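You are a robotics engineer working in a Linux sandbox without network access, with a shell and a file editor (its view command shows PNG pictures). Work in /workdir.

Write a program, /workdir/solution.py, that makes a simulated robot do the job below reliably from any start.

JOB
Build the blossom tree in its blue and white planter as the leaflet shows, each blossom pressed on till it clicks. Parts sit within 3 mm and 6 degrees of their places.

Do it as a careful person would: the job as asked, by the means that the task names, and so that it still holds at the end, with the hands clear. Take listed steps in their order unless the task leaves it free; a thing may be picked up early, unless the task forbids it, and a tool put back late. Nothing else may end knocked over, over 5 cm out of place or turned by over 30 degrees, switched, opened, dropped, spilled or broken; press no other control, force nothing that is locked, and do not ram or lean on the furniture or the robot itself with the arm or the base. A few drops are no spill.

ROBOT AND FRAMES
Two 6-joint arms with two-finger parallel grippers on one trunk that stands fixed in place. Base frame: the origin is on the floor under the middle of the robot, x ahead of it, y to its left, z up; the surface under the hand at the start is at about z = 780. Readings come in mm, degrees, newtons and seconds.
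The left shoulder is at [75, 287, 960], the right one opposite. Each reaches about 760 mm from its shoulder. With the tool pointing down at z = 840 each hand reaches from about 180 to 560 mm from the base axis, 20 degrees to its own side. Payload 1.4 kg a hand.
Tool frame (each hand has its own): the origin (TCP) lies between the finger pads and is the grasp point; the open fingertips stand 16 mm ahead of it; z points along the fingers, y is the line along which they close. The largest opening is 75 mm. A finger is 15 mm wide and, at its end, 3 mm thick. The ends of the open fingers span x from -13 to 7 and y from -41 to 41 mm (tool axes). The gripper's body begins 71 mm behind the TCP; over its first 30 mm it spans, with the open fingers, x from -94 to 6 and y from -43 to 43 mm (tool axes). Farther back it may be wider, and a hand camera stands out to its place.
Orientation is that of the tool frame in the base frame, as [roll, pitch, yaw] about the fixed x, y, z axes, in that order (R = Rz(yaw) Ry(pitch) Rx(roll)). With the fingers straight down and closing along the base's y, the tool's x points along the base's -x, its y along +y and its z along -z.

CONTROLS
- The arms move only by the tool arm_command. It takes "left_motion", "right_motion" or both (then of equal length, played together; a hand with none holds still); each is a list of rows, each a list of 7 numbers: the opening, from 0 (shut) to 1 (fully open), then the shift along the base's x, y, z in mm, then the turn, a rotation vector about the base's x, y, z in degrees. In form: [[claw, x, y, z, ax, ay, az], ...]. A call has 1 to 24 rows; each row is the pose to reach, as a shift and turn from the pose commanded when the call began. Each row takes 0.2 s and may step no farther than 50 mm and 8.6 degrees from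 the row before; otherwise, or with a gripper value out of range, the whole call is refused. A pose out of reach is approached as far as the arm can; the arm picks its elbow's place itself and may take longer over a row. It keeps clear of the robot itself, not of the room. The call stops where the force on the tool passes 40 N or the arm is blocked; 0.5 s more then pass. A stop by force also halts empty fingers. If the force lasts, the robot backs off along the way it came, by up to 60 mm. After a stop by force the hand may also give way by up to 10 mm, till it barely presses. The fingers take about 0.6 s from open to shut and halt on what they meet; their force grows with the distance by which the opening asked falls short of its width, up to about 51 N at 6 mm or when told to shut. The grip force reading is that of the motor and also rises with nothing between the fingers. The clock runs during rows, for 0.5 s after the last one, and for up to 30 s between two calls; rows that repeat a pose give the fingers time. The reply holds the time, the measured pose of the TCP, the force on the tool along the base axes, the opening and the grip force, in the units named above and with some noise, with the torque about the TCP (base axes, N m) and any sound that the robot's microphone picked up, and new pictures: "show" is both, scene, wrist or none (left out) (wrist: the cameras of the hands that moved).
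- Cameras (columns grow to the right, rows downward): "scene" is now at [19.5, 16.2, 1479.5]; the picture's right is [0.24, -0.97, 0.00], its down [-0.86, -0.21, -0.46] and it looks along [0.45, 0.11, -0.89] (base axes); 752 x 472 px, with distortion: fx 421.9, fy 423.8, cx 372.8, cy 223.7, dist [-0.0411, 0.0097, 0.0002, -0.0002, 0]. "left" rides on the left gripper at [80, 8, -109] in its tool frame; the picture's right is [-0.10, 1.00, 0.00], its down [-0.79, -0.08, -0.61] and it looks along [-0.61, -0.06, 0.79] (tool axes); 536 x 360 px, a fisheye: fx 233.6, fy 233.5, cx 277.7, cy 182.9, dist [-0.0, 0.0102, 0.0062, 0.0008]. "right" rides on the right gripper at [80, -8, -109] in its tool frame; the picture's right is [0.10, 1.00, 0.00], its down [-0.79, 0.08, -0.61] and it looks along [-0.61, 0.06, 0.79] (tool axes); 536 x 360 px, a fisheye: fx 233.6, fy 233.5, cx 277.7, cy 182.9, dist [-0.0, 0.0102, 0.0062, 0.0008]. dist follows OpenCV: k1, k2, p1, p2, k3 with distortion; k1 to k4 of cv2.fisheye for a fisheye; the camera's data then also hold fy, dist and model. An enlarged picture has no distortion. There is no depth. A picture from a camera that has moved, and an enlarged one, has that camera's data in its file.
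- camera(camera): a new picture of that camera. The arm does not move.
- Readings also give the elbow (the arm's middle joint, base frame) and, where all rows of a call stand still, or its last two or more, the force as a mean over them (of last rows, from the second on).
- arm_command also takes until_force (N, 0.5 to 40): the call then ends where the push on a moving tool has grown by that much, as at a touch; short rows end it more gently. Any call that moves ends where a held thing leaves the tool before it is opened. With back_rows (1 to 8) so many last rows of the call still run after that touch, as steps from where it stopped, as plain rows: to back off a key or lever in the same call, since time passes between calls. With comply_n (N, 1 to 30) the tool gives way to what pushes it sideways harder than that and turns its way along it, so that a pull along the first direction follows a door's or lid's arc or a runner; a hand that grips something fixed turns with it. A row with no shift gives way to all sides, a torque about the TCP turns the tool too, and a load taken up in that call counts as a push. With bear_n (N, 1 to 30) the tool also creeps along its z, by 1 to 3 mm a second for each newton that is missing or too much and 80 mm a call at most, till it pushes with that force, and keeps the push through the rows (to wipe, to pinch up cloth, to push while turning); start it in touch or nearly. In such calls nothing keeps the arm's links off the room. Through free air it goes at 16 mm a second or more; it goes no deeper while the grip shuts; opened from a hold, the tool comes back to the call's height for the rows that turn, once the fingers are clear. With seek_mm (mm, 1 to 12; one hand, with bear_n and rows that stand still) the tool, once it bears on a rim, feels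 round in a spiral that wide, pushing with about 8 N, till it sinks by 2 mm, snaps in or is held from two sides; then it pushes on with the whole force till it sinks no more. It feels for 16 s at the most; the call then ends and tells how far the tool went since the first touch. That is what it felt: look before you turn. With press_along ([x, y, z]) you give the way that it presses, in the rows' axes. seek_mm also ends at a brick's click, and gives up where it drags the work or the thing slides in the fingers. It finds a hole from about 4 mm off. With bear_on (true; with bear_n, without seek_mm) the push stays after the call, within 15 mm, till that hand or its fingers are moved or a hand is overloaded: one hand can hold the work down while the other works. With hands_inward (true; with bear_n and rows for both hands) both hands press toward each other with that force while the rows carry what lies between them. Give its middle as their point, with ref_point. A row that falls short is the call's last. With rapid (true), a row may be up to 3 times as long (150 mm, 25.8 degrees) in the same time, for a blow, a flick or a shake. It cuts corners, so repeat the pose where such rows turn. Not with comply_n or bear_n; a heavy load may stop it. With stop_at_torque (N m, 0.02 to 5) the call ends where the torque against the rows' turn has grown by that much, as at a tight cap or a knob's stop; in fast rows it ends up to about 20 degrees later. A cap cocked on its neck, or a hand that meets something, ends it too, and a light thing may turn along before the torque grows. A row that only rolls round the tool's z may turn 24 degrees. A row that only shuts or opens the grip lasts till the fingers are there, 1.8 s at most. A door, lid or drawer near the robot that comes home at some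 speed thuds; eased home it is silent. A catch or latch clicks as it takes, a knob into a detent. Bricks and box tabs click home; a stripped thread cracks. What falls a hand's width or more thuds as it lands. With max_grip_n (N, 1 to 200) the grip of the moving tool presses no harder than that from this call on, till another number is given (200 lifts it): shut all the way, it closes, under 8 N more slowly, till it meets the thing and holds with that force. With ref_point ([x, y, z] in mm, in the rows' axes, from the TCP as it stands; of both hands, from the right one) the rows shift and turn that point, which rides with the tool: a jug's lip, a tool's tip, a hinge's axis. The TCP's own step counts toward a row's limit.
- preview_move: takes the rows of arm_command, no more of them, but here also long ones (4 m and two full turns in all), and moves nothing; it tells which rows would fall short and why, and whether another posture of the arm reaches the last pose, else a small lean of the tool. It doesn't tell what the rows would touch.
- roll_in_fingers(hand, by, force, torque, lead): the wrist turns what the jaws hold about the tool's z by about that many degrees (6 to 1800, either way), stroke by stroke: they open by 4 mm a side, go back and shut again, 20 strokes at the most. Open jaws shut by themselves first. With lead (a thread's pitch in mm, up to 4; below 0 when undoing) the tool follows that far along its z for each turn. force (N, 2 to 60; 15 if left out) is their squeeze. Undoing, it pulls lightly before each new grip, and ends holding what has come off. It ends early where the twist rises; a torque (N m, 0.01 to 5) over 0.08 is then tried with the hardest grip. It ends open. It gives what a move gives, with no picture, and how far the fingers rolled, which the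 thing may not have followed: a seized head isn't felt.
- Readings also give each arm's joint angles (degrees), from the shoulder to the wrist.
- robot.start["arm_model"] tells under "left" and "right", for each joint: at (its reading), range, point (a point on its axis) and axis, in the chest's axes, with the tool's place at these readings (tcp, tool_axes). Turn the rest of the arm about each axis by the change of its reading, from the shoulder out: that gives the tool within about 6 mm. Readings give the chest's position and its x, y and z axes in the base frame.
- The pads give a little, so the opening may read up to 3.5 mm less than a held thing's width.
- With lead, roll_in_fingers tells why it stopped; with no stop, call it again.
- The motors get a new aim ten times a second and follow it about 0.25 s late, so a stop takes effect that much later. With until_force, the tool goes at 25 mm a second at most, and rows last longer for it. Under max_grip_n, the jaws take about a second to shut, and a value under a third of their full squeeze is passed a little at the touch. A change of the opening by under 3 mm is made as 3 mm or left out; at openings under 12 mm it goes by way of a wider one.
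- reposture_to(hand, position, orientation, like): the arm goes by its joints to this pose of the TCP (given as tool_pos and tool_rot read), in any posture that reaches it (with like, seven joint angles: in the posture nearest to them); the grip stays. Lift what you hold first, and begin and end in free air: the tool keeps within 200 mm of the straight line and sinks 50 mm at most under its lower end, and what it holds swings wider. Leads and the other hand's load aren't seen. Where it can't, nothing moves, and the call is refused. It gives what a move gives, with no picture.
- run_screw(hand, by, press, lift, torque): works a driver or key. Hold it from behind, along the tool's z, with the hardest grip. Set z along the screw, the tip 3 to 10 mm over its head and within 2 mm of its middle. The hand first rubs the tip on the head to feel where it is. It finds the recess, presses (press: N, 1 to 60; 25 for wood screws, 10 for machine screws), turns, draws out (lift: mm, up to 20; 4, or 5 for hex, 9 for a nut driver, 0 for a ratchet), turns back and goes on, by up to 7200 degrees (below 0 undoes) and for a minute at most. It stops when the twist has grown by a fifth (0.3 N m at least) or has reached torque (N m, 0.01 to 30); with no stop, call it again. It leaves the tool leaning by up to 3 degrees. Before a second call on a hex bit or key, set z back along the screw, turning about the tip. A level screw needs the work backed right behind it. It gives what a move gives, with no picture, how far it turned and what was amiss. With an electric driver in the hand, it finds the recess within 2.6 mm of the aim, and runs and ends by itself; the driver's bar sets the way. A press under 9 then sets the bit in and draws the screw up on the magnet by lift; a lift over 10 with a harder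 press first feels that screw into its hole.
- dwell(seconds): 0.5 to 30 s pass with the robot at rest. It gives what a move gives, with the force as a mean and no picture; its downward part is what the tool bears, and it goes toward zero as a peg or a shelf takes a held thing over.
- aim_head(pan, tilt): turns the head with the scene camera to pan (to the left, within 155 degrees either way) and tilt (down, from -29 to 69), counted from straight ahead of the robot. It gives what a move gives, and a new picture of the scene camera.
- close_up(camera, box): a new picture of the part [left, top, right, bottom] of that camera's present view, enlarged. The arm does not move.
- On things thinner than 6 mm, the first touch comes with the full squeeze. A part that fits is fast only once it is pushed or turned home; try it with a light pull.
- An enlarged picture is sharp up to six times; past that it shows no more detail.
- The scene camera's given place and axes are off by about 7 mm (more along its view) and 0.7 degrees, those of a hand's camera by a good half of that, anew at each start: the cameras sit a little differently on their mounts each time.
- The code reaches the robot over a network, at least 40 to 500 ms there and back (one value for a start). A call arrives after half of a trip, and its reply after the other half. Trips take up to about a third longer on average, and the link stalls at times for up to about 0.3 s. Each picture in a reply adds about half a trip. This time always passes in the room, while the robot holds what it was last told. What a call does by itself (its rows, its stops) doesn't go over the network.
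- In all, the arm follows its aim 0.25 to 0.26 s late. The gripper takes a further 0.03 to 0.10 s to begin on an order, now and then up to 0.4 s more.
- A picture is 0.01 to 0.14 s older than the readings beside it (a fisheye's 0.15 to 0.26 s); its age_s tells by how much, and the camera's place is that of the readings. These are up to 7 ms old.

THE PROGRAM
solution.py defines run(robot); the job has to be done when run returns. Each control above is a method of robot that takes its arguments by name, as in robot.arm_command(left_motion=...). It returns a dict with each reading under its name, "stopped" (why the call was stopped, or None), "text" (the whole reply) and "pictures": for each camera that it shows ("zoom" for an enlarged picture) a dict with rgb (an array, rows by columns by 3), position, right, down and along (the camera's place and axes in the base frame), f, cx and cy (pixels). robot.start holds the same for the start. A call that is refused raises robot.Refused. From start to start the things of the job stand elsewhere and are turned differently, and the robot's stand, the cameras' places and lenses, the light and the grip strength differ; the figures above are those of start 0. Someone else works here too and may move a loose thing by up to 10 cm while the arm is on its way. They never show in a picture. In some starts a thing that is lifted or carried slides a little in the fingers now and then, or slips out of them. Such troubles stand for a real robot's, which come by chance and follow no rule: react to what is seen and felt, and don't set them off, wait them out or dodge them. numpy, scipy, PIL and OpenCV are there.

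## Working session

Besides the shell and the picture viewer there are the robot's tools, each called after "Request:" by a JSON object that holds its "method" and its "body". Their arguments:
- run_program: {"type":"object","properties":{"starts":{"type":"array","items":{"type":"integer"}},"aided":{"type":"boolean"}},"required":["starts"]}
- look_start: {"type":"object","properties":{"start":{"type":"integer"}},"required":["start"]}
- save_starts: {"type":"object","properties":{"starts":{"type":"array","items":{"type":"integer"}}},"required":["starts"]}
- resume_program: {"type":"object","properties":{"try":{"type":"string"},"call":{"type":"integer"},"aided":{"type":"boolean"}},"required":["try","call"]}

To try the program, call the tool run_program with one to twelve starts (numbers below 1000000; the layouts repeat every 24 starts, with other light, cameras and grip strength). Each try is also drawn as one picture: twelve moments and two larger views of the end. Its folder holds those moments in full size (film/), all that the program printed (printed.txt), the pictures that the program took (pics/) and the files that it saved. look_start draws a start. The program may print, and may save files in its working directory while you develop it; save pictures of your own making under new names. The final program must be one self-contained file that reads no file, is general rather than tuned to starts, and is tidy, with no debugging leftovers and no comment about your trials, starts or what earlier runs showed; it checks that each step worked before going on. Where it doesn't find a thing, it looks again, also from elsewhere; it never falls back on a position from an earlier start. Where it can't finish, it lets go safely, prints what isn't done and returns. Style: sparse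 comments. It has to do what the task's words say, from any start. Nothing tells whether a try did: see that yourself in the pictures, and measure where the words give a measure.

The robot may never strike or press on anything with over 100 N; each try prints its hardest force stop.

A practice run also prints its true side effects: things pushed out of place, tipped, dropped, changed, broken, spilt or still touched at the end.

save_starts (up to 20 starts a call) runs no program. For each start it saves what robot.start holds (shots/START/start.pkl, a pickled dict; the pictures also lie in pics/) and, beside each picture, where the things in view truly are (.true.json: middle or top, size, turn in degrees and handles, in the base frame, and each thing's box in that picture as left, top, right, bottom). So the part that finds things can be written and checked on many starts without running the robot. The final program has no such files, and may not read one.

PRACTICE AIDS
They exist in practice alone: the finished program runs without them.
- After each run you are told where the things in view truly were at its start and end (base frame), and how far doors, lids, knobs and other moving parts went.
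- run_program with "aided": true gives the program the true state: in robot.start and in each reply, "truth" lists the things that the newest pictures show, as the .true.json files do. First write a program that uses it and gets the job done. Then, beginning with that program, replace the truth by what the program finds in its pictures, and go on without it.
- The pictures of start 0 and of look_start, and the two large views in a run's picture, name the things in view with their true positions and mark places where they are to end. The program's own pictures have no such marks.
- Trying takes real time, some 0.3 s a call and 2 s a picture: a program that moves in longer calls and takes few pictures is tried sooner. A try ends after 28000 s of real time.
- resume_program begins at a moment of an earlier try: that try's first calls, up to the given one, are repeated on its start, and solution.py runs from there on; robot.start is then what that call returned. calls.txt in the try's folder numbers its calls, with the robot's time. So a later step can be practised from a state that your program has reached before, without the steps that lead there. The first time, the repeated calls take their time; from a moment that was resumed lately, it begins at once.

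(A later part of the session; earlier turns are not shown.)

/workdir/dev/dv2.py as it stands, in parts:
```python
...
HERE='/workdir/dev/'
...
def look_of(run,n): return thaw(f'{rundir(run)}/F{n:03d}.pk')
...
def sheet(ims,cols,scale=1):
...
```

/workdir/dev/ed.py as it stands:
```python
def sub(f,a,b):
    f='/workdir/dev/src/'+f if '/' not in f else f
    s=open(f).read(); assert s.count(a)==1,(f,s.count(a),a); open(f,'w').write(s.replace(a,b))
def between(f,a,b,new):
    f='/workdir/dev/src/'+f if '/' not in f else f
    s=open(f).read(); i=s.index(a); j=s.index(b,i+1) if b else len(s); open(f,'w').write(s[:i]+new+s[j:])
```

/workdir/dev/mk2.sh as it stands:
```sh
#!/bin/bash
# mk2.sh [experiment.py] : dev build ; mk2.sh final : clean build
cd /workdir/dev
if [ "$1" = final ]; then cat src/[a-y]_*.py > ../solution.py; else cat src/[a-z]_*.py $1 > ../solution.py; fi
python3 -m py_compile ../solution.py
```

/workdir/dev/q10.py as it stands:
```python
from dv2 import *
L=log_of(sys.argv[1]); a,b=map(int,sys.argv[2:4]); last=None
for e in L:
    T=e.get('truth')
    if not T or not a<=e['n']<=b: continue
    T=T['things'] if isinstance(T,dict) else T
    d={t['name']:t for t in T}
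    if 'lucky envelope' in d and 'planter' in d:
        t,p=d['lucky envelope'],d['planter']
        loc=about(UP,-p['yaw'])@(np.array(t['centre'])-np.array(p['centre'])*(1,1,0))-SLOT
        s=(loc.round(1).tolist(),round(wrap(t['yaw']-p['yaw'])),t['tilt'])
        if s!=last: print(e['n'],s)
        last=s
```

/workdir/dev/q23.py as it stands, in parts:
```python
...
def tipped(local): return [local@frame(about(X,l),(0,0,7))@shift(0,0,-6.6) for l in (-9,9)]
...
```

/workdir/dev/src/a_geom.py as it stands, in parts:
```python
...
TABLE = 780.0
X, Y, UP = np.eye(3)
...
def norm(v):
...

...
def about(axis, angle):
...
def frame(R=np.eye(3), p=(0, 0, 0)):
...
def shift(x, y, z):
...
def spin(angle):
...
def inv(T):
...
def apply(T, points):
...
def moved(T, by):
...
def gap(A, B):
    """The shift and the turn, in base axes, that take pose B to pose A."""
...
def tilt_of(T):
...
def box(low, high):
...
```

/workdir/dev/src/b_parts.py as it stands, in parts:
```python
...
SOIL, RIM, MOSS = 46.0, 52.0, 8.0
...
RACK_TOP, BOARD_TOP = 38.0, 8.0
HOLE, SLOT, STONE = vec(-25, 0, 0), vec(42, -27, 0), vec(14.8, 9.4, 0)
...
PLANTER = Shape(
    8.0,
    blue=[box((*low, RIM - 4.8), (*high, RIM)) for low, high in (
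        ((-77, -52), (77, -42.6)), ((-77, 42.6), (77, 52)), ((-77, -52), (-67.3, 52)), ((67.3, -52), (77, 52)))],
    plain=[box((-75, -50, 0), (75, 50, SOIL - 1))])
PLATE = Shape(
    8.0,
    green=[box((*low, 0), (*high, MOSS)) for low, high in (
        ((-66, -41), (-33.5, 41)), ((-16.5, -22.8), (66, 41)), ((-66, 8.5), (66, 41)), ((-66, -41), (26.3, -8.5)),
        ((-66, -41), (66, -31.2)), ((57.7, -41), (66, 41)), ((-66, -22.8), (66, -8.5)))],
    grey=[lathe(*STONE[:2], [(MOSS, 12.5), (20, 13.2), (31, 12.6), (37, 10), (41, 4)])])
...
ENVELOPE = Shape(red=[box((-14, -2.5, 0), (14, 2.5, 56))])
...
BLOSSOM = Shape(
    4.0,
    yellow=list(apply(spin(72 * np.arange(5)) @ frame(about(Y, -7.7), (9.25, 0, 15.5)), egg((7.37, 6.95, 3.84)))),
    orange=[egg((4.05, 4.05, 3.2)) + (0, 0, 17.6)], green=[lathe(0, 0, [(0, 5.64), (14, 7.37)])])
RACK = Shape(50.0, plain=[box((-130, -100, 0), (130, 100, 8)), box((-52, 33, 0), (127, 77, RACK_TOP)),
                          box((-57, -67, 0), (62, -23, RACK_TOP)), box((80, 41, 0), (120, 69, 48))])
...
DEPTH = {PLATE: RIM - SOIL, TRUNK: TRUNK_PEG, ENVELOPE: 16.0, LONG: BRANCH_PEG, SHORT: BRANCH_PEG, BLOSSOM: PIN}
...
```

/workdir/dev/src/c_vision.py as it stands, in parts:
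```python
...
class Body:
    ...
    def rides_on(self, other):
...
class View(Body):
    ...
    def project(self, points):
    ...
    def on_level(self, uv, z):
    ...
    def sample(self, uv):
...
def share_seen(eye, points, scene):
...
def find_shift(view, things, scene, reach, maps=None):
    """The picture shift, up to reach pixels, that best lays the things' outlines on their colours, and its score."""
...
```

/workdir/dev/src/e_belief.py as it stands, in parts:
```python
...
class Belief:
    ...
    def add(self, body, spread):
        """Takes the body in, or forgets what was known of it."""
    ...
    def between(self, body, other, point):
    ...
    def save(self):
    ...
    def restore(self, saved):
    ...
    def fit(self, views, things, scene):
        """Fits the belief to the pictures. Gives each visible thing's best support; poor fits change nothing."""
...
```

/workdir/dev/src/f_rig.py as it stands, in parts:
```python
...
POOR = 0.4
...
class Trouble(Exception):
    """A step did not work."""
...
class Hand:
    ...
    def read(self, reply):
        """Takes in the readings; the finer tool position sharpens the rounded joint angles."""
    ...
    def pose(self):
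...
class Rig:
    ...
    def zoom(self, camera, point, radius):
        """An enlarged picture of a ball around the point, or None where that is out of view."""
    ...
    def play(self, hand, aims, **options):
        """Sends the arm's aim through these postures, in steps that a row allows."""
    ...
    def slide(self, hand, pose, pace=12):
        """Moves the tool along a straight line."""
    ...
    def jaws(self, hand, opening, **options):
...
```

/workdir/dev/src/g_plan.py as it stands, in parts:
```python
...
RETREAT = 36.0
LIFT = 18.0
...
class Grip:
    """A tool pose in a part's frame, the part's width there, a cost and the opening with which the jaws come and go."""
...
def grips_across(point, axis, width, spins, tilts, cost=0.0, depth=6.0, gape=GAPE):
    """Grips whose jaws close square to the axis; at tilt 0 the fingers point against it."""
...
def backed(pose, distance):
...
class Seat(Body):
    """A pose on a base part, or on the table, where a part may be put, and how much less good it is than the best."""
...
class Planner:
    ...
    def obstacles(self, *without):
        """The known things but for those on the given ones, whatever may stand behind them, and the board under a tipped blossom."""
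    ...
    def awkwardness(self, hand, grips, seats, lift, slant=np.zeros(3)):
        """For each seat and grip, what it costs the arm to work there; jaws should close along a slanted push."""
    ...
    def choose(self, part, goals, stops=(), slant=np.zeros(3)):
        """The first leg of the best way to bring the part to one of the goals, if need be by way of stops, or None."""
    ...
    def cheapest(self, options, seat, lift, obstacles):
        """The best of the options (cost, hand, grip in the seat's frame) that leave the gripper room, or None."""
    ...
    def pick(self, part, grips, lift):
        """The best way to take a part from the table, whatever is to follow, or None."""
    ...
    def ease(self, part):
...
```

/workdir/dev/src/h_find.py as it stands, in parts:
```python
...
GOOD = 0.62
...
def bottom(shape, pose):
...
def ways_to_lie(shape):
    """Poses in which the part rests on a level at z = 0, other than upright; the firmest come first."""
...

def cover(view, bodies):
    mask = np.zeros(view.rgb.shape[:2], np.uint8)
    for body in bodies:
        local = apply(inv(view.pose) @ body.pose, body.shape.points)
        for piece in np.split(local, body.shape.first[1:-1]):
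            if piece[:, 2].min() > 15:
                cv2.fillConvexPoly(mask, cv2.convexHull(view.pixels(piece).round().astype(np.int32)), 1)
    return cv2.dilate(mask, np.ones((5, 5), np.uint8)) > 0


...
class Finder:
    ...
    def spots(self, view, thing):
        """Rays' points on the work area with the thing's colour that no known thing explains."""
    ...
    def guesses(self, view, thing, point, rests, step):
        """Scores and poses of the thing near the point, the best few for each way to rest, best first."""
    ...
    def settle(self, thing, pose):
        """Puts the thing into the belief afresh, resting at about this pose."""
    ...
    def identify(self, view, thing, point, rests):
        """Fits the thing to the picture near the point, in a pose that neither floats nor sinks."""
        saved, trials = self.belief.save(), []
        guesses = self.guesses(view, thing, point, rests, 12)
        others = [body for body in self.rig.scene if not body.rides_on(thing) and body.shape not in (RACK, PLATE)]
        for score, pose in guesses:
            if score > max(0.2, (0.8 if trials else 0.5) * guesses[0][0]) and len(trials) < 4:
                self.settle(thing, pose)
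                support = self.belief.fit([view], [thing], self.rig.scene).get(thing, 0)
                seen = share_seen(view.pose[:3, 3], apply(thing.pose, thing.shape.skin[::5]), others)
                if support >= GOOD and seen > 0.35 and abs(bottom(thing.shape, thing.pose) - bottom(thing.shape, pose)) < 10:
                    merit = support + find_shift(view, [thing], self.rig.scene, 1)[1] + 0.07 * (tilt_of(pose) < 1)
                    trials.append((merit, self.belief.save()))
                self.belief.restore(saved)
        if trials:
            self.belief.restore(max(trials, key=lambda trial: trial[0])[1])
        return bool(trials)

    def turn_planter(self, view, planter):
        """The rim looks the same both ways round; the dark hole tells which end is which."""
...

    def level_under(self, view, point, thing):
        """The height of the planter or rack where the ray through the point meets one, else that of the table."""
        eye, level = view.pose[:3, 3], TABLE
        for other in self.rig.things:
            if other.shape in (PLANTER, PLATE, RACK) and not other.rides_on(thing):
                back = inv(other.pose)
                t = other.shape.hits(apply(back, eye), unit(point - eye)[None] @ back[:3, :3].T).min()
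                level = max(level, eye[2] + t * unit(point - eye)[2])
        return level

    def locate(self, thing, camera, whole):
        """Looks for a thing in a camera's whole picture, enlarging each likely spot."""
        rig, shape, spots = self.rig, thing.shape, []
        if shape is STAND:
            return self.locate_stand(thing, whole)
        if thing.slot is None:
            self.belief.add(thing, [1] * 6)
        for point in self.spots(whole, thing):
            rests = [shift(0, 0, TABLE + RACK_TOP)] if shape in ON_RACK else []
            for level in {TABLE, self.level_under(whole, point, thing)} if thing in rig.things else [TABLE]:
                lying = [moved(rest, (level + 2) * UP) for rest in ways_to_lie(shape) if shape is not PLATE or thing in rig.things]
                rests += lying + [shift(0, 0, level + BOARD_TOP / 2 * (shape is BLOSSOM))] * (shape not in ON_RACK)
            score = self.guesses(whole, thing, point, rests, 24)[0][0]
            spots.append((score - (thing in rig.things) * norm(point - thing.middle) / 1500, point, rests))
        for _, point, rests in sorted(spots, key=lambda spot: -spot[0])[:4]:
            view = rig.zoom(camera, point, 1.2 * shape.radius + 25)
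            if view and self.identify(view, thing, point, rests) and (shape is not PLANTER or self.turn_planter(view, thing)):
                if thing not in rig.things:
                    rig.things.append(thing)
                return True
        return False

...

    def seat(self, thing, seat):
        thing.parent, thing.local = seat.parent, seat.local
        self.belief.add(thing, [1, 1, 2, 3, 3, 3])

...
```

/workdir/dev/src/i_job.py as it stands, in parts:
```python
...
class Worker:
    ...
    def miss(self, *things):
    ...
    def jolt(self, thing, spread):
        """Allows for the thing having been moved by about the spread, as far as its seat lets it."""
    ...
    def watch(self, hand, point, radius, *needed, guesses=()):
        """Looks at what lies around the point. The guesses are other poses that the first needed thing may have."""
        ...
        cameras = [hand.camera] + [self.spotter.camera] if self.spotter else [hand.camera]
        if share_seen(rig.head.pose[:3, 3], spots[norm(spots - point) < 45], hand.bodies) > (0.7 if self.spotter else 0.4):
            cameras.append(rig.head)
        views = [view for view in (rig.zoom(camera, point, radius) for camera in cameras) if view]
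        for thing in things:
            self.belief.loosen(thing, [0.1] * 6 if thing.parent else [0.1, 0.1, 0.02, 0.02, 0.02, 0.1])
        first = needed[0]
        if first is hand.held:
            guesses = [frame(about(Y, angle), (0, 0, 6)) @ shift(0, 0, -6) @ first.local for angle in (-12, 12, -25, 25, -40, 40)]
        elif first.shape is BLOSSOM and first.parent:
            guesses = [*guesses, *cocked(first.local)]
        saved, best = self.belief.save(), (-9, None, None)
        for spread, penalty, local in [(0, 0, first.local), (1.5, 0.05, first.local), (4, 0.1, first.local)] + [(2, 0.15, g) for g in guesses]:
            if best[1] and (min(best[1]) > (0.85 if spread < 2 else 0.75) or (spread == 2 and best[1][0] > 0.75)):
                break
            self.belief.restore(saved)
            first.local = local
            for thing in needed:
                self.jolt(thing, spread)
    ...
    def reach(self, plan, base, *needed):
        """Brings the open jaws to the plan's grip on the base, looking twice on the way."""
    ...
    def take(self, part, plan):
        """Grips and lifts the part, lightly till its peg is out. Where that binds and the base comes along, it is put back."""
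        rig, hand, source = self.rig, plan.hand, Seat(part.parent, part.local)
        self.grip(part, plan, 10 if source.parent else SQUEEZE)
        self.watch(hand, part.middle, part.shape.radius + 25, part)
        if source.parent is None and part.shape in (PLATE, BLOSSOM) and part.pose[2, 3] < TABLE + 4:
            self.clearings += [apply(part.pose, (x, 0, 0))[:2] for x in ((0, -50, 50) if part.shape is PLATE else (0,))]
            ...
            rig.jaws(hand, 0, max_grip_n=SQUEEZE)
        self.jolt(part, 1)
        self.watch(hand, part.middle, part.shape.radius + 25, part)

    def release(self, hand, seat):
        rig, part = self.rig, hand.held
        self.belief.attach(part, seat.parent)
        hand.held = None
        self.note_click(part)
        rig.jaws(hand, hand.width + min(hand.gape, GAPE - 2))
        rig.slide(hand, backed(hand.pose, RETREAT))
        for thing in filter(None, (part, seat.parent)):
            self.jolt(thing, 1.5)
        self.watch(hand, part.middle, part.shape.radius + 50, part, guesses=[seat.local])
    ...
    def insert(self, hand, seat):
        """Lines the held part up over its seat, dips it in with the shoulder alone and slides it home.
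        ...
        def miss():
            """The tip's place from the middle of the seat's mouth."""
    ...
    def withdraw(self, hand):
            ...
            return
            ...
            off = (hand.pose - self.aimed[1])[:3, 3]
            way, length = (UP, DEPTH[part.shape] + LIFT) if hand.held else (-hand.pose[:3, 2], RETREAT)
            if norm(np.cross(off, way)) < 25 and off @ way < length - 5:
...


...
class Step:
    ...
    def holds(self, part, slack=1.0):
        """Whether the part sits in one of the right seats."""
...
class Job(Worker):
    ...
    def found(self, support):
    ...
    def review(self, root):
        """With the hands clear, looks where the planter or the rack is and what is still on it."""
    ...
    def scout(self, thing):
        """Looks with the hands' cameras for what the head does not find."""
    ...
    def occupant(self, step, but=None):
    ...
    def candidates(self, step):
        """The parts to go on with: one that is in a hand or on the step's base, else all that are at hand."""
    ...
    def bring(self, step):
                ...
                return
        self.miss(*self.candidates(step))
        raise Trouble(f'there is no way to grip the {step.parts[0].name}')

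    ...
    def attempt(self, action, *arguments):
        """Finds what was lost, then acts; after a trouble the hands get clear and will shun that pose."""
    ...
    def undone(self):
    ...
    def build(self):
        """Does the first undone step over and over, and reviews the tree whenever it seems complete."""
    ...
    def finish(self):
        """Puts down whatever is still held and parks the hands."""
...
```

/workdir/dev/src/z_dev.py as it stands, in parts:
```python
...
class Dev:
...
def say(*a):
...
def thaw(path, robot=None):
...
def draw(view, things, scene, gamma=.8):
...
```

```bash
cd /workdir/dev; cat > /tmp/e1.py <<'EOF'
import sys; sys.path.insert(0,'/workdir/dev')
from ed import *
# --- envelope lean
sub('h_find.py','''def cover(view, bodies):''','''def tipped(local, lean):
    """The pose of the envelope when it leans so far against a side of its slot."""
    return local @ frame(about(X, lean), 7 * UP) @ shift(0, 0, abs(lean) / 22 - 7)


def leans(part):
    return part.shape is ENVELOPE and part.parent is not None and tilt_of(part.local) > 5.5


def cover(view, bodies):''')
sub('h_find.py','''    def seat(self, thing, seat):''','''    def plumb(self, envelope, seat):
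        """Looks whether the envelope stands upright in its slot or leans against one of its sides."""
        rig, saved, trials = self.rig, self.belief.save(), []
        view = rig.zoom(rig.head, envelope.middle, 85)
        for lean in (0, -9, 9) if view else ():
            envelope.local = guess = tipped(seat.local, lean)
            self.belief.add(envelope, [0.7, 0.7, 0.5, 1.5, 1.5, 1.5])
            support = self.belief.fit([view], [t for t in rig.things if t.rides_on(seat.parent)], rig.scene).get(envelope, 0)
            if support >= GOOD:
                trials.append((support - abs(gap(envelope.local, guess)[3]) / 15 - abs(lean) / 90, self.belief.save()))
            say('PLUMB', lean, round(support, 2), gap(envelope.local, seat.local))
            self.belief.restore(saved)
        if trials:
            self.belief.restore(max(trials, key=lambda trial: trial[0])[1])

    def seat(self, thing, seat):''')
sub('h_find.py','''                    merit = support + find_shift(view, [thing], self.rig.scene, 1)[1] + 0.07 * (tilt_of(pose) < 1)
''','''                    merit = (support + find_shift(view, [thing], self.rig.scene, 1)[1] + 0.07 * (tilt_of(pose) < 1)
                             + 0.3 * share_seen(view.pose[:3, 3], spots[spots[:, 2] > pose[2, 3] + 4], bases))
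''')
EOF
sed -n '/def identify/,/return bool(trials)/p' src/h_find.py | head -5
```

```text
    def identify(self, view, thing, point, rests):
        """Fits the thing to the picture near the point, in a pose that neither floats nor sinks."""
        saved, trials = self.belief.save(), []
        guesses = self.guesses(view, thing, point, rests, 12)
        others = [body for body in self.rig.scene if not body.rides_on(thing) and body.shape not in (RACK, PLATE)]
```

```bash
cd /workdir/dev; python3 - <<'EOF'
s=open('/tmp/e1.py').read()
i=s.index("sub('h_find.py','''                    merit")
s=s[:i]+r"""
between('h_find.py','''        others = [body for body in self.rig.scene if not body.rides_on(thing) and''','''    def turn_planter''','''        others = [body for body in self.rig.scene if not body.rides_on(thing)]
        for score, pose in guesses:
            if score > max(0.2, (0.8 if trials else 0.5) * guesses[0][0]) and len(trials) < 4:
                self.settle(thing, pose)
                support = self.belief.fit([view], [thing], self.rig.scene).get(thing, 0)
                seen = [share_seen(view.pose[:3, 3], apply(thing.pose, thing.shape.skin[::5]), screens)
                        for screens in (others, [body for body in others if body.shape not in (RACK, PLATE)])]
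                if support >= GOOD and seen[1] > 0.35 and abs(bottom(thing.shape, thing.pose) - bottom(thing.shape, pose)) < 10:
                    merit = support + find_shift(view, [thing], self.rig.scene, 1)[1] + 0.07 * (tilt_of(pose) < 1)
                    trials.append((merit - 0.3 * (seen[1] - seen[0] > 0.4), self.belief.save()))
                    say('ident', thing.middle, round(tilt_of(thing.pose)), round(score, 2), round(merit, 2), np.array(seen))
                self.belief.restore(saved)
        if trials:
            self.belief.restore(max(trials, key=lambda trial: trial[0])[1])
        return bool(trials)

''')
sub('g_plan.py','''def strain(hand''','''def clasps():
    \"\"\"Grips around the top of the upright envelope that leave it a little play.\"\"\"
    grips = []
    for x, roll in itertools.product((-9, 0, 9), (0, -15, 15)):
        for grip in grips_across((x, 0, 50), UP, 5, [90, 270], np.arange(-90, 91, 5), depth=10):
            pose = grip.pose @ frame(about(X, roll))
            points = apply(inv(pose), ENVELOPE.skin)
            across = points[(points[:, 2] < 16) & (abs(points[:, 0] + 5) < 13), 1]
            width = np.ptp(across) + 2.5
            grips.append(Grip(pose @ shift(0, (across.min() + across.max()) / 2, 0), width, width / 3, 22))
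    return grips


def strain(hand''')
between('g_plan.py','''    def pick(self''','''    def ease(''','''    def pick(self, part, grips, lift, seat=None):
        \"\"\"The best of the grips on a part where it lies, or as it would stand in a seat, whatever is to follow; or None.\"\"\"
        seat = seat or Seat(None, part.pose)
        options = [(cost, hand, grip) for hand in self.rig.hands
                   for cost, grip in zip(self.awkwardness(hand, grips, [seat], lift)[0], grips)]
        return self.cheapest(options, seat, lift, self.obstacles(part))

''')
sub('i_job.py','''    if part.parent is None:
        return part.pose
    pivot''','''    if part.parent is None or leans(part):
        return part.pose
    pivot''')
sub('i_job.py','''    def let_go(self, hand):''','''    def straighten(self, envelope, plan):
        \"\"\"Brings the jaws nearly together over the slot, so that the envelope falls back upright.\"\"\"
        rig, hand = self.rig, plan.hand
        say('STRAIGHTEN', hand.side, round(plan.cost, 1), plan.grip.width, (plan.seat.pose @ plan.grip.pose)[:3, 2])
        self.reach(plan, plan.seat, envelope, envelope.parent)
        say('before', gap(envelope.local, plan.seat.local))
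        for opening in (*np.arange(plan.grip.opening, 15, -4), plan.grip.width, plan.grip.opening):
            rig.jaws(hand, opening)
        rig.slide(hand, backed(hand.pose, RETREAT))
        self.finder.seat(envelope, plan.seat)

    def let_go(self, hand):''')
sub('i_job.py','''    def close(self, part):''','''    def nearest(self, part):
        return min(self.goals, key=lambda goal: norm(gap(part.local, goal.local)))

    def close(self, part):''')
sub('i_job.py','''        goal = min(self.goals, key=lambda goal: norm(gap(part.local, goal.local)))
        self.part''','''        goal = self.nearest(part)
        self.part''')
sub('i_job.py','''        return norm(off[0, :3] * (1, 1, 0.8)) < 2.8 * slack and turned < 7 * slack
''','''        return norm(off[0, :3] * (1, 1, 0.8)) < 2.8 * slack and turned < 7 * slack

    def is_met_by(self, part, slack=1.0):
        return self.holds(part, slack) and not leans(part)
''')
sub('i_job.py','''step.part not in (None, *self.lost) and step.holds(step.part, 1.7)''','''step.part not in (None, *self.lost) and step.is_met_by(step.part, 1.7)''')
sub('i_job.py','''        self.miss(*(thing for thing in support if support[thing] < POOR))
''','''        self.miss(*(thing for thing in support if support[thing] < POOR))
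        step = self.steps[2]
        if root is self.planter and root not in self.lost and step.holds(envelope := step.parts[0], 2.0):
            self.finder.plumb(envelope, step.nearest(envelope))
''')
sub('i_job.py','''        for self.planner.leeway in (0, 60):
            if best := self.choose(step):
''','''        part = self.occupant(step)
        for leeway in (0, 60) if part and leans(part) and step.tries % 5 else ():
            self.planner.leeway = leeway
            if plan := self.planner.pick(part, clasps(), 0, step.nearest(part)):
                self.straighten(part, plan)
                return
        for leeway in (0, 60):
            self.planner.leeway = leeway
            if best := self.choose(step):
''')
sub('i_job.py','''        if part and part.shape is not BLOSSOM and not step.holds(part):
            self.jolt(part, 2)
            self.review(self.planter)
        if part and part.shape is not BLOSSOM and part not in self.lost and step.holds(part):
''','''        if part and part.shape is not BLOSSOM and (part.shape is ENVELOPE or not step.holds(part)):
            self.jolt(part, 2)
            self.review(self.planter)
        if part and part.shape is not BLOSSOM and part not in self.lost and step.is_met_by(part):
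''')
"""
open('/tmp/e1.py','w').write(s)
EOF
python3 /tmp/e1.py && grep -n "look[0-9]" /workdir/runs/038_start54/dev.txt | awk -F'[][]' '$2>=170 && $2<=177' | cut -c1-140
```

```text
154:[173] look90 0.2s envelope:0.00(0.1,0.2) long branch:0.96(0.1,0.2) short branch:0.94(0.2,0.2)
158:[175] look91 0.1s envelope:0.00(0.0,0.0) long branch:1.00(0.0,0.0) short branch:0.96(0.0,0.1)
159:[176] look92 0.0s envelope:0.52(1.0,1.1)
160:[176] look93 0.0s envelope:0.52(1.0,1.1)
161:[176] look94 0.0s envelope:1.00(11.1,4.8)
162:[176] look95 0.0s envelope:1.00(13.7,5.0)
163:[176] look96 0.0s envelope:1.00(13.7,5.0)
164:[176] look97 0.0s envelope:1.00(11.1,4.8)
```

```bash
cd /workdir/dev; python3 - <<'EOF'
import sys; sys.path.insert(0,'/workdir/dev')
from ed import *
sub('i_job.py','''        if root is self.planter and root not in self.lost and step.holds(envelope := step.parts[0], 2.0):
            self.finder.plumb(envelope, step.nearest(envelope))
''','''        if root is self.planter and root not in self.lost and step.holds(envelope := step.parts[0], 1.8):
            self.found({envelope: self.finder.plumb(envelope, step.nearest(envelope))})
''')
between('h_find.py','''    def plumb(''','''    def seat(self, thing''','''    def plumb(self, envelope, seat):
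        """Looks whether the envelope stands upright in its slot or leans against one of its sides. Gives its support."""
        rig, saved = self.rig, self.belief.save()
        view, trials = rig.zoom(rig.head, envelope.middle, 85), [(0, 0, saved)]
        for lean in (0, -9, 9) if view else ():
            envelope.local = guess = tipped(seat.local, lean)
            self.belief.add(envelope, [0.7, 0.7, 0.5, 1.5, 1.5, 1.5])
            support = self.belief.fit([view], [t for t in rig.things if t.rides_on(seat.parent)], rig.scene).get(envelope, 0)
            if support >= GOOD:
                trials.append((support - abs(gap(envelope.local, guess)[3]) / 15 - abs(lean) / 90, support, self.belief.save()))
            say('PLUMB', lean, round(support, 2), gap(envelope.local, seat.local))
            self.belief.restore(saved)
        _, support, state = max(trials, key=lambda trial: trial[0])
        self.belief.restore(state)
        return support

''')
EOF
cat > q24.py <<'EOF'
from dv2 import *
os.chdir('/tmp')
bel,views,things,scene=look_of('38:54',94)
class R: pass
rig=R(); rig.scene=scene; rig.things=[t for t in scene if t.name and t.name!='finger']; rig.belief=bel; rig.hands=[]
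F=Finder(rig); env=things[0]; v=views[0]
point=v.on_level(v.project(env.middle),TABLE+20); print(point,F.level_under(v,point,env))
rests=[shift(0,0,TABLE+RACK_TOP)]
for level in {TABLE,F.level_under(v,point,env)}: rests+=[moved(r,(level+2)*UP) for r in ways_to_lie(ENVELOPE)]
print([ (round(tilt_of(r)),r[2,:].round(1)) for r in ways_to_lie(ENVELOPE)])
print(F.identify(v,env,point,rests),env.middle)
Image.fromarray(draw(v,[env],scene)).save(HERE+'m.png')
EOF
python3 q24.py
```

```text
[427.03 255.41 800.  ] 818.2756998883044
[(90, array([-0. ,  1. ,  0. ,  2.5])), (90, array([-0. , -1. ,  0. ,  2.5]))]
[0] ident [428.66 264.22 783.72] 92 0.27 1.59 [0. 1.]
[0] ident [424.33 263.41 790.59] 80 0.27 1.71 [0.17 1.  ]
[0] ident [424.33 263.41 790.59] 80 0.27 1.71 [0.17 1.  ]
[0] ident [428.66 264.22 783.72] 92 0.27 1.59 [0.03 1.  ]
True [424.33 263.41 790.59]
```

View /workdir/dev/m.png

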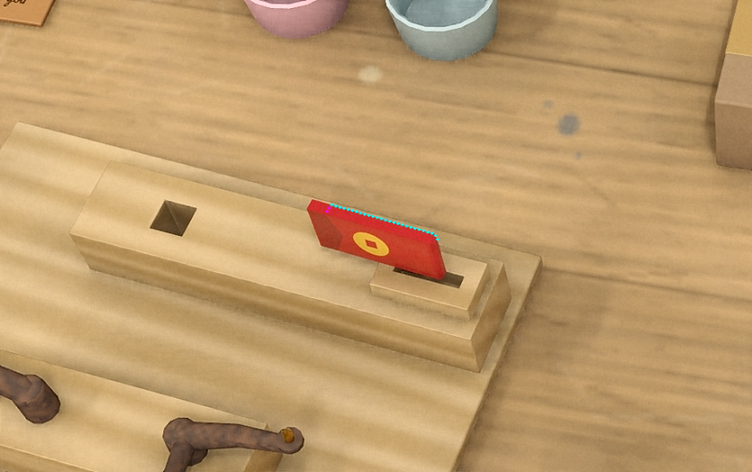

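```bash
cd /workdir/dev; cat > q25.py <<'EOF'
from dv2 import *
os.chdir('/tmp'); ims=[]
for d in sorted(glob.glob('/workdir/runs/038_*')):
    fs=sorted(glob.glob(d+'/F*.pk'))
    for f in fs[:25]:
        bel,views,things,scene=thaw(f)
        env=[t for t in things if t.shape is ENVELOPE]
        if env and len(things)==4: break
    else: continue
    bel.fit(views,things,scene); env=env[0]; v=views[0]
    x,z=np.meshgrid(np.arange(-16,16,.25),np.arange(58,-2,-.25))
    s=np.sign(apply(inv(env.pose),v.pose[:3,3])[1])
    uv=v.project(apply(env.pose,np.c_[x.ravel(),np.full(x.size,2.5*s),z.ravel()])).reshape(*x.shape,2)
    im=v.sample(uv); ims.append(im.astype(np.uint8))
    g=lambda z0,z1,x0,x1: im[(z>z0)&(z<z1)&(abs(x)>=x0)&(abs(x)<x1)].mean(0).round()
    print(d[-2:],g(47,53,0,6),g(12,17,0,10),g(30,40,10,12))
sheet(ims,6,1)
EOF
python3 q25.py
```

```text
48 [168.  70.  43.] [164.  51.  30.] [200.  76.  49.]
49 [142.  36.  22.] [150.  30.  19.] [180.  44.  29.]
50 [153.  44.  24.] [157.  32.  16.] [186.  43.  23.]
51 [151.  24.  16.] [165.  27.  17.] [189.  30.  21.]
52 [124.  28.  17.] [125.  22.  12.] [156.  32.  21.]
53 [146.  47.  28.] [148.  32.  18.] [177.  43.  25.]
54 [151.  47.  29.] [151.  32.  18.] [183.  44.  26.]
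55 [143.  30.  19.] [147.  23.  15.] [178.  33.  22.]
56 [166.  40.  22.] [176.  36.  18.] [209.  49.  28.]
57 [167.  59.  33.] [170.  40.  22.] [202.  55.  31.]
58 [129.  27.  15.] [139.  24.  13.] [163.  33.  20.]
59 [142.  42.  27.] [144.  32.  20.] [176.  50.  34.]
```

View /workdir/dev/m.png

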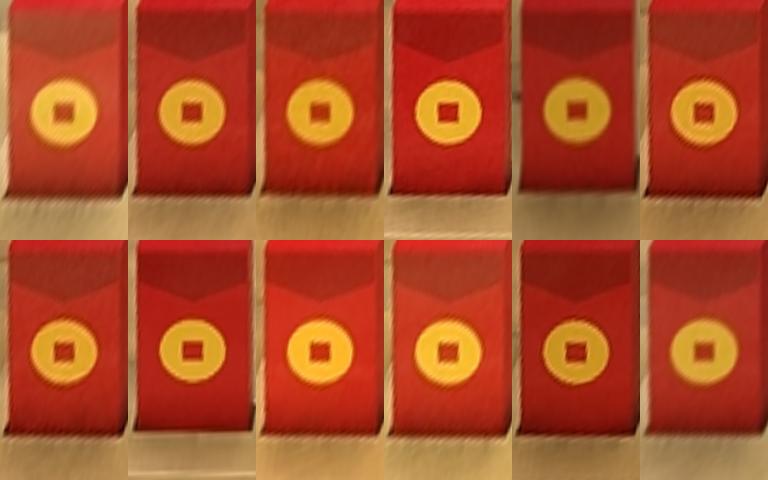

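```bash
cd /workdir/dev; cat > /tmp/e2.py <<'EOF'
import sys; sys.path.insert(0,'/workdir/dev')
from ed import *
between('h_find.py','''        others = [body for body in self.rig.scene if not body.rides_on(thing)]''','''    def level_under(''','''        others = [body for body in self.rig.scene if not body.rides_on(thing)]
        for score, pose in guesses:
            if score > max(0.2, (0.8 if trials else 0.5) * guesses[0][0]) and len(trials) < 4:
                self.settle(thing, pose)
                support = self.belief.fit([view], [thing], self.rig.scene).get(thing, 0)
                seen = share_seen(view.pose[:3, 3], apply(thing.pose, thing.shape.skin[::5]), others)
                if support >= GOOD and seen > 0.33 and abs(bottom(thing.shape, thing.pose) - bottom(thing.shape, pose)) < 10:
                    merit = support + find_shift(view, [thing], self.rig.scene, 1)[1] + 0.07 * (tilt_of(pose) < 1)
                    trials.append((merit, self.belief.save()))
                    say('ident', thing.middle, round(tilt_of(thing.pose)), round(score, 2), round(merit, 2), round(seen, 2))
                self.belief.restore(saved)
        if trials:
            self.belief.restore(max(trials, key=lambda trial: trial[0])[1])
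        return bool(trials)

    def orient(self, view, thing):
        """Tells the like ends of the planter, or of a fallen envelope, apart by its dark hole or flap."""
        if thing.shape is PLANTER:
            mark, flip, contrast = HOLE + SOIL * UP + box((-3, -3, 0), (3, 3, 0)), spin(180), 0.9
        elif thing.shape is ENVELOPE and tilt_of(thing.pose) > 45:
            mark, flip, contrast = box((-5, 0, 47), (5, 0, 52)), frame(about(Y, 180), 56 * UP), 1
        else:
            return True
        light = [view.sample(view.project(apply(pose, mark))[None]).max(-1).mean() for pose in (thing.pose, thing.pose @ flip)]
        if light[1] < light[0]:
            self.settle(thing, thing.pose @ flip)
            self.belief.fit([view], [thing], self.rig.scene)
        say('orient', np.array(light))
        return min(light) <= contrast * max(light)

''')
sub('h_find.py','''and (shape is not PLANTER or self.turn_planter(view, thing)):''','''and self.orient(view, thing):''')
sub('h_find.py','''                lying = [moved(rest, (level + 2) * UP) for rest in ways_to_lie(shape) if shape is not PLATE or thing in rig.things]
''','''                lying = ways_to_lie(shape) + [frame(about(Y, 90), 14 * UP)] * (shape is ENVELOPE)
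                lying = [moved(rest, (level + 2) * UP) for rest in lying if shape is not PLATE or thing in rig.things]
''')
sub('i_job.py','''for angle in (-12, 12, -25, 25, -40, 40)]
''','''for angle in (-12, 12, -25, 25, -40, 40)]
            guesses += [inv(hand.pose) @ moved(first.pose, -fall * UP) for fall in (12, 20, 28)]
''')
sub('i_job.py','''        self.jolt(part, 1)
        self.watch(hand, part.middle, part.shape.radius + 25, part)

    def release''','''        self.jolt(part, 1)
        self.watch(hand, part.middle, part.shape.radius + 25, part)
        risen = (part.pose - source.pose)[2, 3]
        say('risen', round(risen, 1), clear)
        if source.parent and risen < DEPTH[part.shape] - 2:
            rig.slide(hand, moved(hand.pose, -max(risen, 0) * UP), pace=4)
            self.release(hand, source)
            raise Trouble(f'the {part.name} slides in the fingers')
        if source.parent and risen < clear - LIFT / 2:
            rig.slide(hand, moved(hand.pose, (clear - risen) * UP), pace=5)

    def release''')
sub('i_job.py','''(UP, DEPTH[part.shape] + LIFT) if hand.held else''','''(UP, DEPTH[part.shape] + LIFT + 30 * (part in self.lost)) if hand.held else''')
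sub('i_job.py','''        self.miss(*self.candidates(step))
        raise Trouble(f'there is no way''','''        self.miss(*(parts := self.candidates(step)))
        if step.tries % 2 and parts[0] in self.lost:
            self.scout(parts[0])
        raise Trouble(f'there is no way''')
EOF
python3 /tmp/e2.py; sed -i 's/for level in {TABLE,F.level_under(v,point,env)}: rests+=\[moved(r,(level+2)\*UP) for r in ways_to_lie(ENVELOPE)\]/for level in {TABLE,F.level_under(v,point,env)}: rests+=[moved(r,(level+2)*UP) for r in ways_to_lie(ENVELOPE)+[frame(about(Y,90),14*UP)]]/; s/^print(F.identify(v,env,point,rests),env.middle)/print(F.identify(v,env,point,rests),F.orient(v,env),env.middle,env.pose[:3,2])/' q24.py; python3 q24.py
```

```text
[427.03 255.41 800.  ] 818.2756998883044
[(90, array([-0. ,  1. ,  0. ,  2.5])), (90, array([-0. , -1. ,  0. ,  2.5]))]
[0] ident [402.39 244.93 834.44] 91 0.78 1.85 0.83
[0] ident [402.21 244.83 834.77] 89 0.78 1.84 0.86
[0] orient [155.98 183.27]
True True [402.39 244.93 834.44] [ 0.12  0.99 -0.01]
```

```bash
cd /workdir/dev; python3 - <<'EOF'
import sys; sys.path.insert(0,'/workdir/dev')
from ed import *
sub('i_job.py','''        if step.tries % 2 and parts[0] in self.lost:''','''        if step.tries % 2:''')
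EOF
cat > x9.py <<'EOF'
def main(robot):
    run, n = open('/workdir/dev/resume.txt').read().split()
    Dev.robot = robot; Dev.n = int(n)
    job, _ = thaw(f'/workdir/runs/{run}/C{int(n):03d}.pk', robot)
    if not job.undone(): job.attempt(job.review, job.planter)
    limit = int(open('/workdir/dev/resume_steps.txt').read())
    job.steps, rest = job.steps[:limit], job.steps[limit:]
    job.build(); job.finish()
    print([step.name for step in job.undone()])
EOF
echo "038_start58 208" > resume.txt; echo 3 > resume_steps.txt; ./mk2.sh x9.py; cat > q26.py <<'EOF'
from dv2 import *
for d in sorted(glob.glob('/workdir/runs/03[78]_*')):
    o=[]
    for f in sorted(glob.glob(d+'/C*.pk')):
        job,_=thaw(f,robot=object()); e=job.racked[1]
        if job.steps[2].part and e.parent is job.planter: o.append(round(float(tilt_of(e.local))))
    print(d[14:],o)
EOF
python3 q26.py
```

```text
037_start24 [1, 0, 0, 0, 0, 0, 0, 0, 0, 0, 0, 0, 0, 0]
037_start25 [3, 3, 2, 2, 2, 2, 3, 3, 3, 3, 3, 3, 3, 3, 3]
037_start26 [1, 1, 0, 0, 0, 0, 0, 0, 0, 0, 0, 0, 0]
037_start27 [0, 0, 0, 0, 0, 0, 0, 0, 0, 0, 0, 0, 0]
037_start29 [0, 0, 0, 0, 0, 0, 0, 0, 0, 0, 0, 0, 0, 0]
037_start32 [1, 1, 0, 0, 0, 0, 0, 0, 0, 0, 0, 0, 0, 0, 0, 0, 0, 0, 0, 0, 0, 0, 0, 0, 0, 0, 0, 0]
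037_start34 [2, 1, 1, 1, 1, 1, 1, 1, 1, 1, 1, 1, 1, 1, 1, 1, 1, 1, 1, 1, 1, 1, 1, 1, 1]
037_start38 [1, 1, 0, 0, 0, 0, 0, 0, 0, 0, 0, 0, 0]
037_start39 [0, 0, 0, 0, 0, 0, 0, 0, 0, 0, 0, 0, 0]
037_start43 [1, 2, 0, 0, 0, 0, 0, 0, 0, 0, 0, 0, 0, 0, 0, 0]
037_start45 [0, 0, 1, 1, 1, 1, 1, 1, 1, 1, 1, 1, 1, 1, 1, 1, 1]
037_start46 [1, 1, 0, 0, 0, 0, 0, 0, 0, 0, 0, 0, 0, 0, 0]
038_start48 [0, 0, 0, 0, 0, 0, 0, 0, 0, 0, 0, 0, 0, 0]
038_start49 [0, 0, 0, 0, 0, 0, 0, 0, 0, 0, 0, 0, 0]
038_start50 [0, 0, 0, 0, 0, 0, 0, 0, 0, 0, 0, 0, 0]
038_start51 [2, 2, 0, 0, 0, 0, 0, 0, 0, 0, 0, 0, 0]
038_start52 [2, 2, 0, 0, 0, 0, 0, 0, 0, 0, 0, 0, 0]
038_start53 [1, 0, 0, 0, 0, 0, 0, 0, 0, 0, 0, 0, 0, 0]
038_start54 []
038_start55 [1, 0, 0, 0, 0, 0, 0, 0, 0, 0, 0, 0, 0, 0]
038_start56 [0, 0, 0, 0, 0, 0, 0, 0, 0, 0, 0, 0, 0, 0]
038_start57 [0, 0, 0, 0, 0, 0, 0, 0, 0, 0, 0, 0, 0]
038_start58 []
038_start59 [1, 0, 0, 0, 0, 0, 0, 0, 0, 0, 0, 0, 0, 0, 0]
```

Request:
{"method": "resume_program", "body": {"try": "038_start58", "call": 208, "aided": true}}

```text
start 58: the program ran to its end; ended at 520 s after 29 calls; force stops 0; side effects: none; picture: runs/039_start58/film.png
truly, at the start (base frame, mm): planter middle [445.0, 62.0, 806.0], turned 94.0 degrees; moss plate middle [325.0, 113.0, 801.0], turned 88.0 degrees; tree trunk middle [477.0, 347.0, 878.0], turned -91.0 degrees; lucky envelope middle [475.0, 236.0, 846.0], turned -91.0 degrees; long branch middle [369.0, 404.0, 837.0], turned -91.0 degrees; short branch middle [362.0, 279.0, 831.0], turned -91.0 degrees; blossom middle [465.0, -59.0, 790.0], turned -164.0 degrees; blossom middle [385.0, -243.0, 798.0], turned 65.0 degrees; blossom middle [403.0, -98.0, 790.0], turned 101.0 degrees; blossom middle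 [258.0, -181.0, 790.0], turned -40.0 degrees; blossom middle [469.0, -117.0, 790.0], turned -178.0 degrees; blossom middle [473.0, -256.0, 798.0], turned 138.0 degrees; blossom board middle [395.0, -205.0, 786.0], turned -90.0 degrees; branch rack middle [422.0, 337.0, 804.0], turned -91.0 degrees; parcel middle [595.0, -160.0, 815.0], turned -90.0 degrees; parcel middle [595.0, -30.0, 810.0], turned -90.0 degrees
truly, at the end (base frame, mm): planter middle [445.0, 62.0, 806.0], turned 94.0 degrees; moss plate middle [444.0, 62.0, 847.0], turned 94.0 degrees; tree trunk middle [447.0, 47.0, 894.0], turned 94.0 degrees; lucky envelope middle [468.0, 107.0, 846.0], turned -86.0 degrees; long branch middle [369.0, 404.0, 837.0], turned -91.0 degrees; short branch middle [362.0, 279.0, 831.0], turned -91.0 degrees; blossom middle [403.0, -98.0, 790.0], turned 143.0 degrees; blossom middle [385.0, -243.0, 798.0], turned 65.0 degrees; blossom middle [326.0, 156.0, 790.0], turned 130.0 degrees; blossom middle [258.0, -181.0, 790.0], turned -40.0 degrees; blossom middle [324.0, 58.0, 790.0], turned -156.0 degrees; blossom middle [473.0, -256.0, 798.0], turned 138.0 degrees; blossom tree leaflet middle [399.0, -515.0, 913.0], turned -86.0 degrees; branch rack middle [422.0, 337.0, 804.0], turned -91.0 degrees; ink pad middle [430.0, 610.0, 788.0], turned -90.0 degrees; blossom board middle [395.0, -205.0, 786.0], turned -90.0 degrees
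[]
```

```bash
cd /workdir/dev; cut -c1-170 /workdir/runs/039_start58/dev.txt | grep -v "^   "; python3 q10.py 39:58 195 260
```

```text
[208] CHECKPOINT 208
[213] look1 0.2s planter:0.91(0.3,0.1) moss plate:0.81(0.2,0.1) trunk:0.93(0.1,0.1) envelope:1.00(0.1,1.6)
[214] look2 0.2s planter:0.93(0.1,0.1) moss plate:0.89(0.0,0.1) trunk:0.97(0.0,0.0) envelope:0.63(0.5,1.4)
[214] PLUMB 0 0.63 [ 0.52  0.06 -0.   -0.21  1.34  0.03]
[214] look3 0.1s planter:0.93(0.1,0.1) moss plate:0.89(0.0,0.1) trunk:0.97(0.0,0.0) envelope:0.48(0.5,2.6)
[214] PLUMB -9 0.48 [0.49 1.16 0.51 8.43 2.56 0.16]
[214] look4 0.1s planter:0.93(0.1,0.1) moss plate:0.89(0.0,0.1) trunk:0.97(0.0,0.0) envelope:0.83(0.4,0.4)
[214] PLUMB 9 0.83 [ 0.37 -0.99  0.5  -8.82  0.28 -0.1 ]
[214] REVIEW planter [] 
[214] STRAIGHTEN left 3.1 7.500000000000003 [ 0.06 -0.64 -0.77]
[218] look5 0.9s planter:0.93(0.5,0.1) moss plate:0.95(0.1,0.2) trunk:0.96(0.0,0.0) envelope:0.95(0.9,0.3) finger:0.77 finger:0.95
[221] look6 0.5s planter:0.93(0.1,0.1) moss plate:0.94(0.0,0.1) trunk:0.97(0.0,0.1) envelope:0.95(0.3,0.1) finger:0.86 finger:0.96
[222] grasp err [ 0.53 -0.38  0.06]
[222] before [ 0.48 -0.26  1.46 -9.06  0.16  0.01]
[229] CHECKPOINT 229
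[233] look7 0.2s planter:0.90(0.5,0.1) moss plate:0.83(0.2,0.1) trunk:0.92(0.1,0.0) envelope:1.00(0.7,0.8)
[234] look8 0.2s planter:0.92(0.4,0.0) moss plate:0.89(0.0,0.2) trunk:0.97(0.0,0.0) envelope:1.00(0.5,0.4)
[234] PLUMB 0 1.0 [ 0.49 -0.02  0.02  0.32  0.19 -0.19]
[234] look9 0.2s planter:0.92(0.4,0.0) moss plate:0.89(0.0,0.2) trunk:0.97(0.0,0.0) envelope:0.70(0.6,1.1)
[234] PLUMB -9 0.7 [ 0.56  1.23  0.51  8.44  0.9  -0.19]
[234] look10 0.2s planter:0.92(0.4,0.0) moss plate:0.89(0.0,0.2) trunk:0.97(0.0,0.0) envelope:0.83(0.7,2.2)
[234] PLUMB 9 0.83 [ 0.63 -1.39  0.61 -7.02 -0.75  0.5 ]
[234] REVIEW planter [] 
[234] CHECKPOINT 234
[236] look11 0.2s planter:0.91(0.3,0.0) moss plate:0.85(0.1,0.0) trunk:0.93(0.0,0.0) envelope:1.00(0.1,0.1)
[237] look12 0.2s planter:0.92(0.3,0.0) moss plate:0.89(0.0,0.1) trunk:0.98(0.0,0.0) envelope:1.00(0.5,0.5)
[237] PLUMB 0 1.0 [ 0.46  0.01  0.02  0.33  0.24 -0.22]
[237] look13 0.2s planter:0.92(0.3,0.0) moss plate:0.89(0.0,0.1) trunk:0.98(0.0,0.0) envelope:0.70(0.6,1.1)
[237] PLUMB -9 0.7 [ 0.58  1.23  0.51  8.43  0.9  -0.19]
[237] look14 0.2s planter:0.92(0.3,0.0) moss plate:0.89(0.0,0.1) trunk:0.98(0.0,0.0) envelope:0.75(0.7,2.0)
[237] PLUMB 9 0.75 [ 0.6  -1.34  0.59 -7.22 -0.73  0.46]
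[237] REVIEW planter [] 
209 ([1.5, 3.9, 846.0], -180, 9)
225 ([1.4, 2.9, 846.0], -180, 8)
226 ([1.4, 2.9, 846.0], -180, 5)
227 ([1.3, 0.9, 846.0], -180, 0)
```

```bash
cd /workdir/dev; echo "038_start48 550" > resume.txt; echo 11 > resume_steps.txt; ./mk2.sh x9.py
```

```text
(no output)
```

Request:
{"method": "resume_program", "body": {"try": "038_start48", "call": 550, "aided": true}}

```text
start 48: the program ran to its end; ended at 1351 s after 34 calls; force stops 0; side effects: none; picture: runs/040_start48/film.png
truly, at the start (base frame, mm): planter middle [404.0, 40.0, 806.0], turned -91.0 degrees; moss plate middle [279.0, 18.0, 801.0], turned -99.0 degrees; tree trunk middle [418.0, 352.0, 878.0], turned -106.0 degrees; lucky envelope middle [387.0, 245.0, 846.0], turned -106.0 degrees; long branch middle [330.0, 435.0, 837.0], turned -106.0 degrees; short branch middle [289.0, 317.0, 831.0], turned -106.0 degrees; blossom middle [429.0, -125.0, 790.0], turned 97.0 degrees; blossom middle [274.0, -110.0, 790.0], turned -65.0 degrees; blossom middle [328.0, -301.0, 791.0], turned 144.0 degrees; blossom middle [228.0, -270.0, 790.0], turned 151.0 degrees; blossom middle [353.0, -130.0, 790.0], turned -105.0 degrees; blossom middle [305.0, -198.0, 798.0], turned 153.0 degrees; blossom board middle [365.0, -229.0, 786.0], turned -90.0 degrees; blossom tree leaflet middle [335.0, -555.0, 913.0], turned -94.0 degrees; bead pouch middle [545.0, -280.0, 787.0], turned -90.0 degrees; bead pouch middle [545.0, -375.0, 787.0], turned -90.0 degrees
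truly, at the end (base frame, mm): planter middle [404.0, 40.0, 806.0], turned -91.0 degrees; moss plate middle [404.0, 40.0, 847.0], turned -91.0 degrees; tree trunk middle [405.0, 56.0, 894.0], turned -89.0 degrees; lucky envelope middle [377.0, -2.0, 846.0], turned -91.0 degrees; long branch middle [394.0, 147.0, 909.0], turned -89.0 degrees; short branch middle [391.0, -23.0, 930.0], turned -89.0 degrees; blossom middle [408.0, -50.0, 961.0], turned 128.0 degrees; blossom middle [371.0, -10.0, 961.0], turned -21.0 degrees; blossom middle [405.0, 37.0, 984.0], turned -161.0 degrees; blossom middle [404.0, 83.0, 966.0], turned 55.0 degrees; blossom middle [380.0, 140.0, 947.0], turned -90.0 degrees; blossom middle [400.0, 185.0, 933.0], turned -91.0 degrees; blossom tree leaflet middle [335.0, -555.0, 913.0], turned -94.0 degrees; branch rack middle [362.0, 357.0, 804.0], turned -106.0 degrees; blossom board middle [366.0, -229.0, 786.0], turned -90.0 degrees; bead pouch middle [545.0, -375.0, 787.0], turned -90.0 degrees
[]
```

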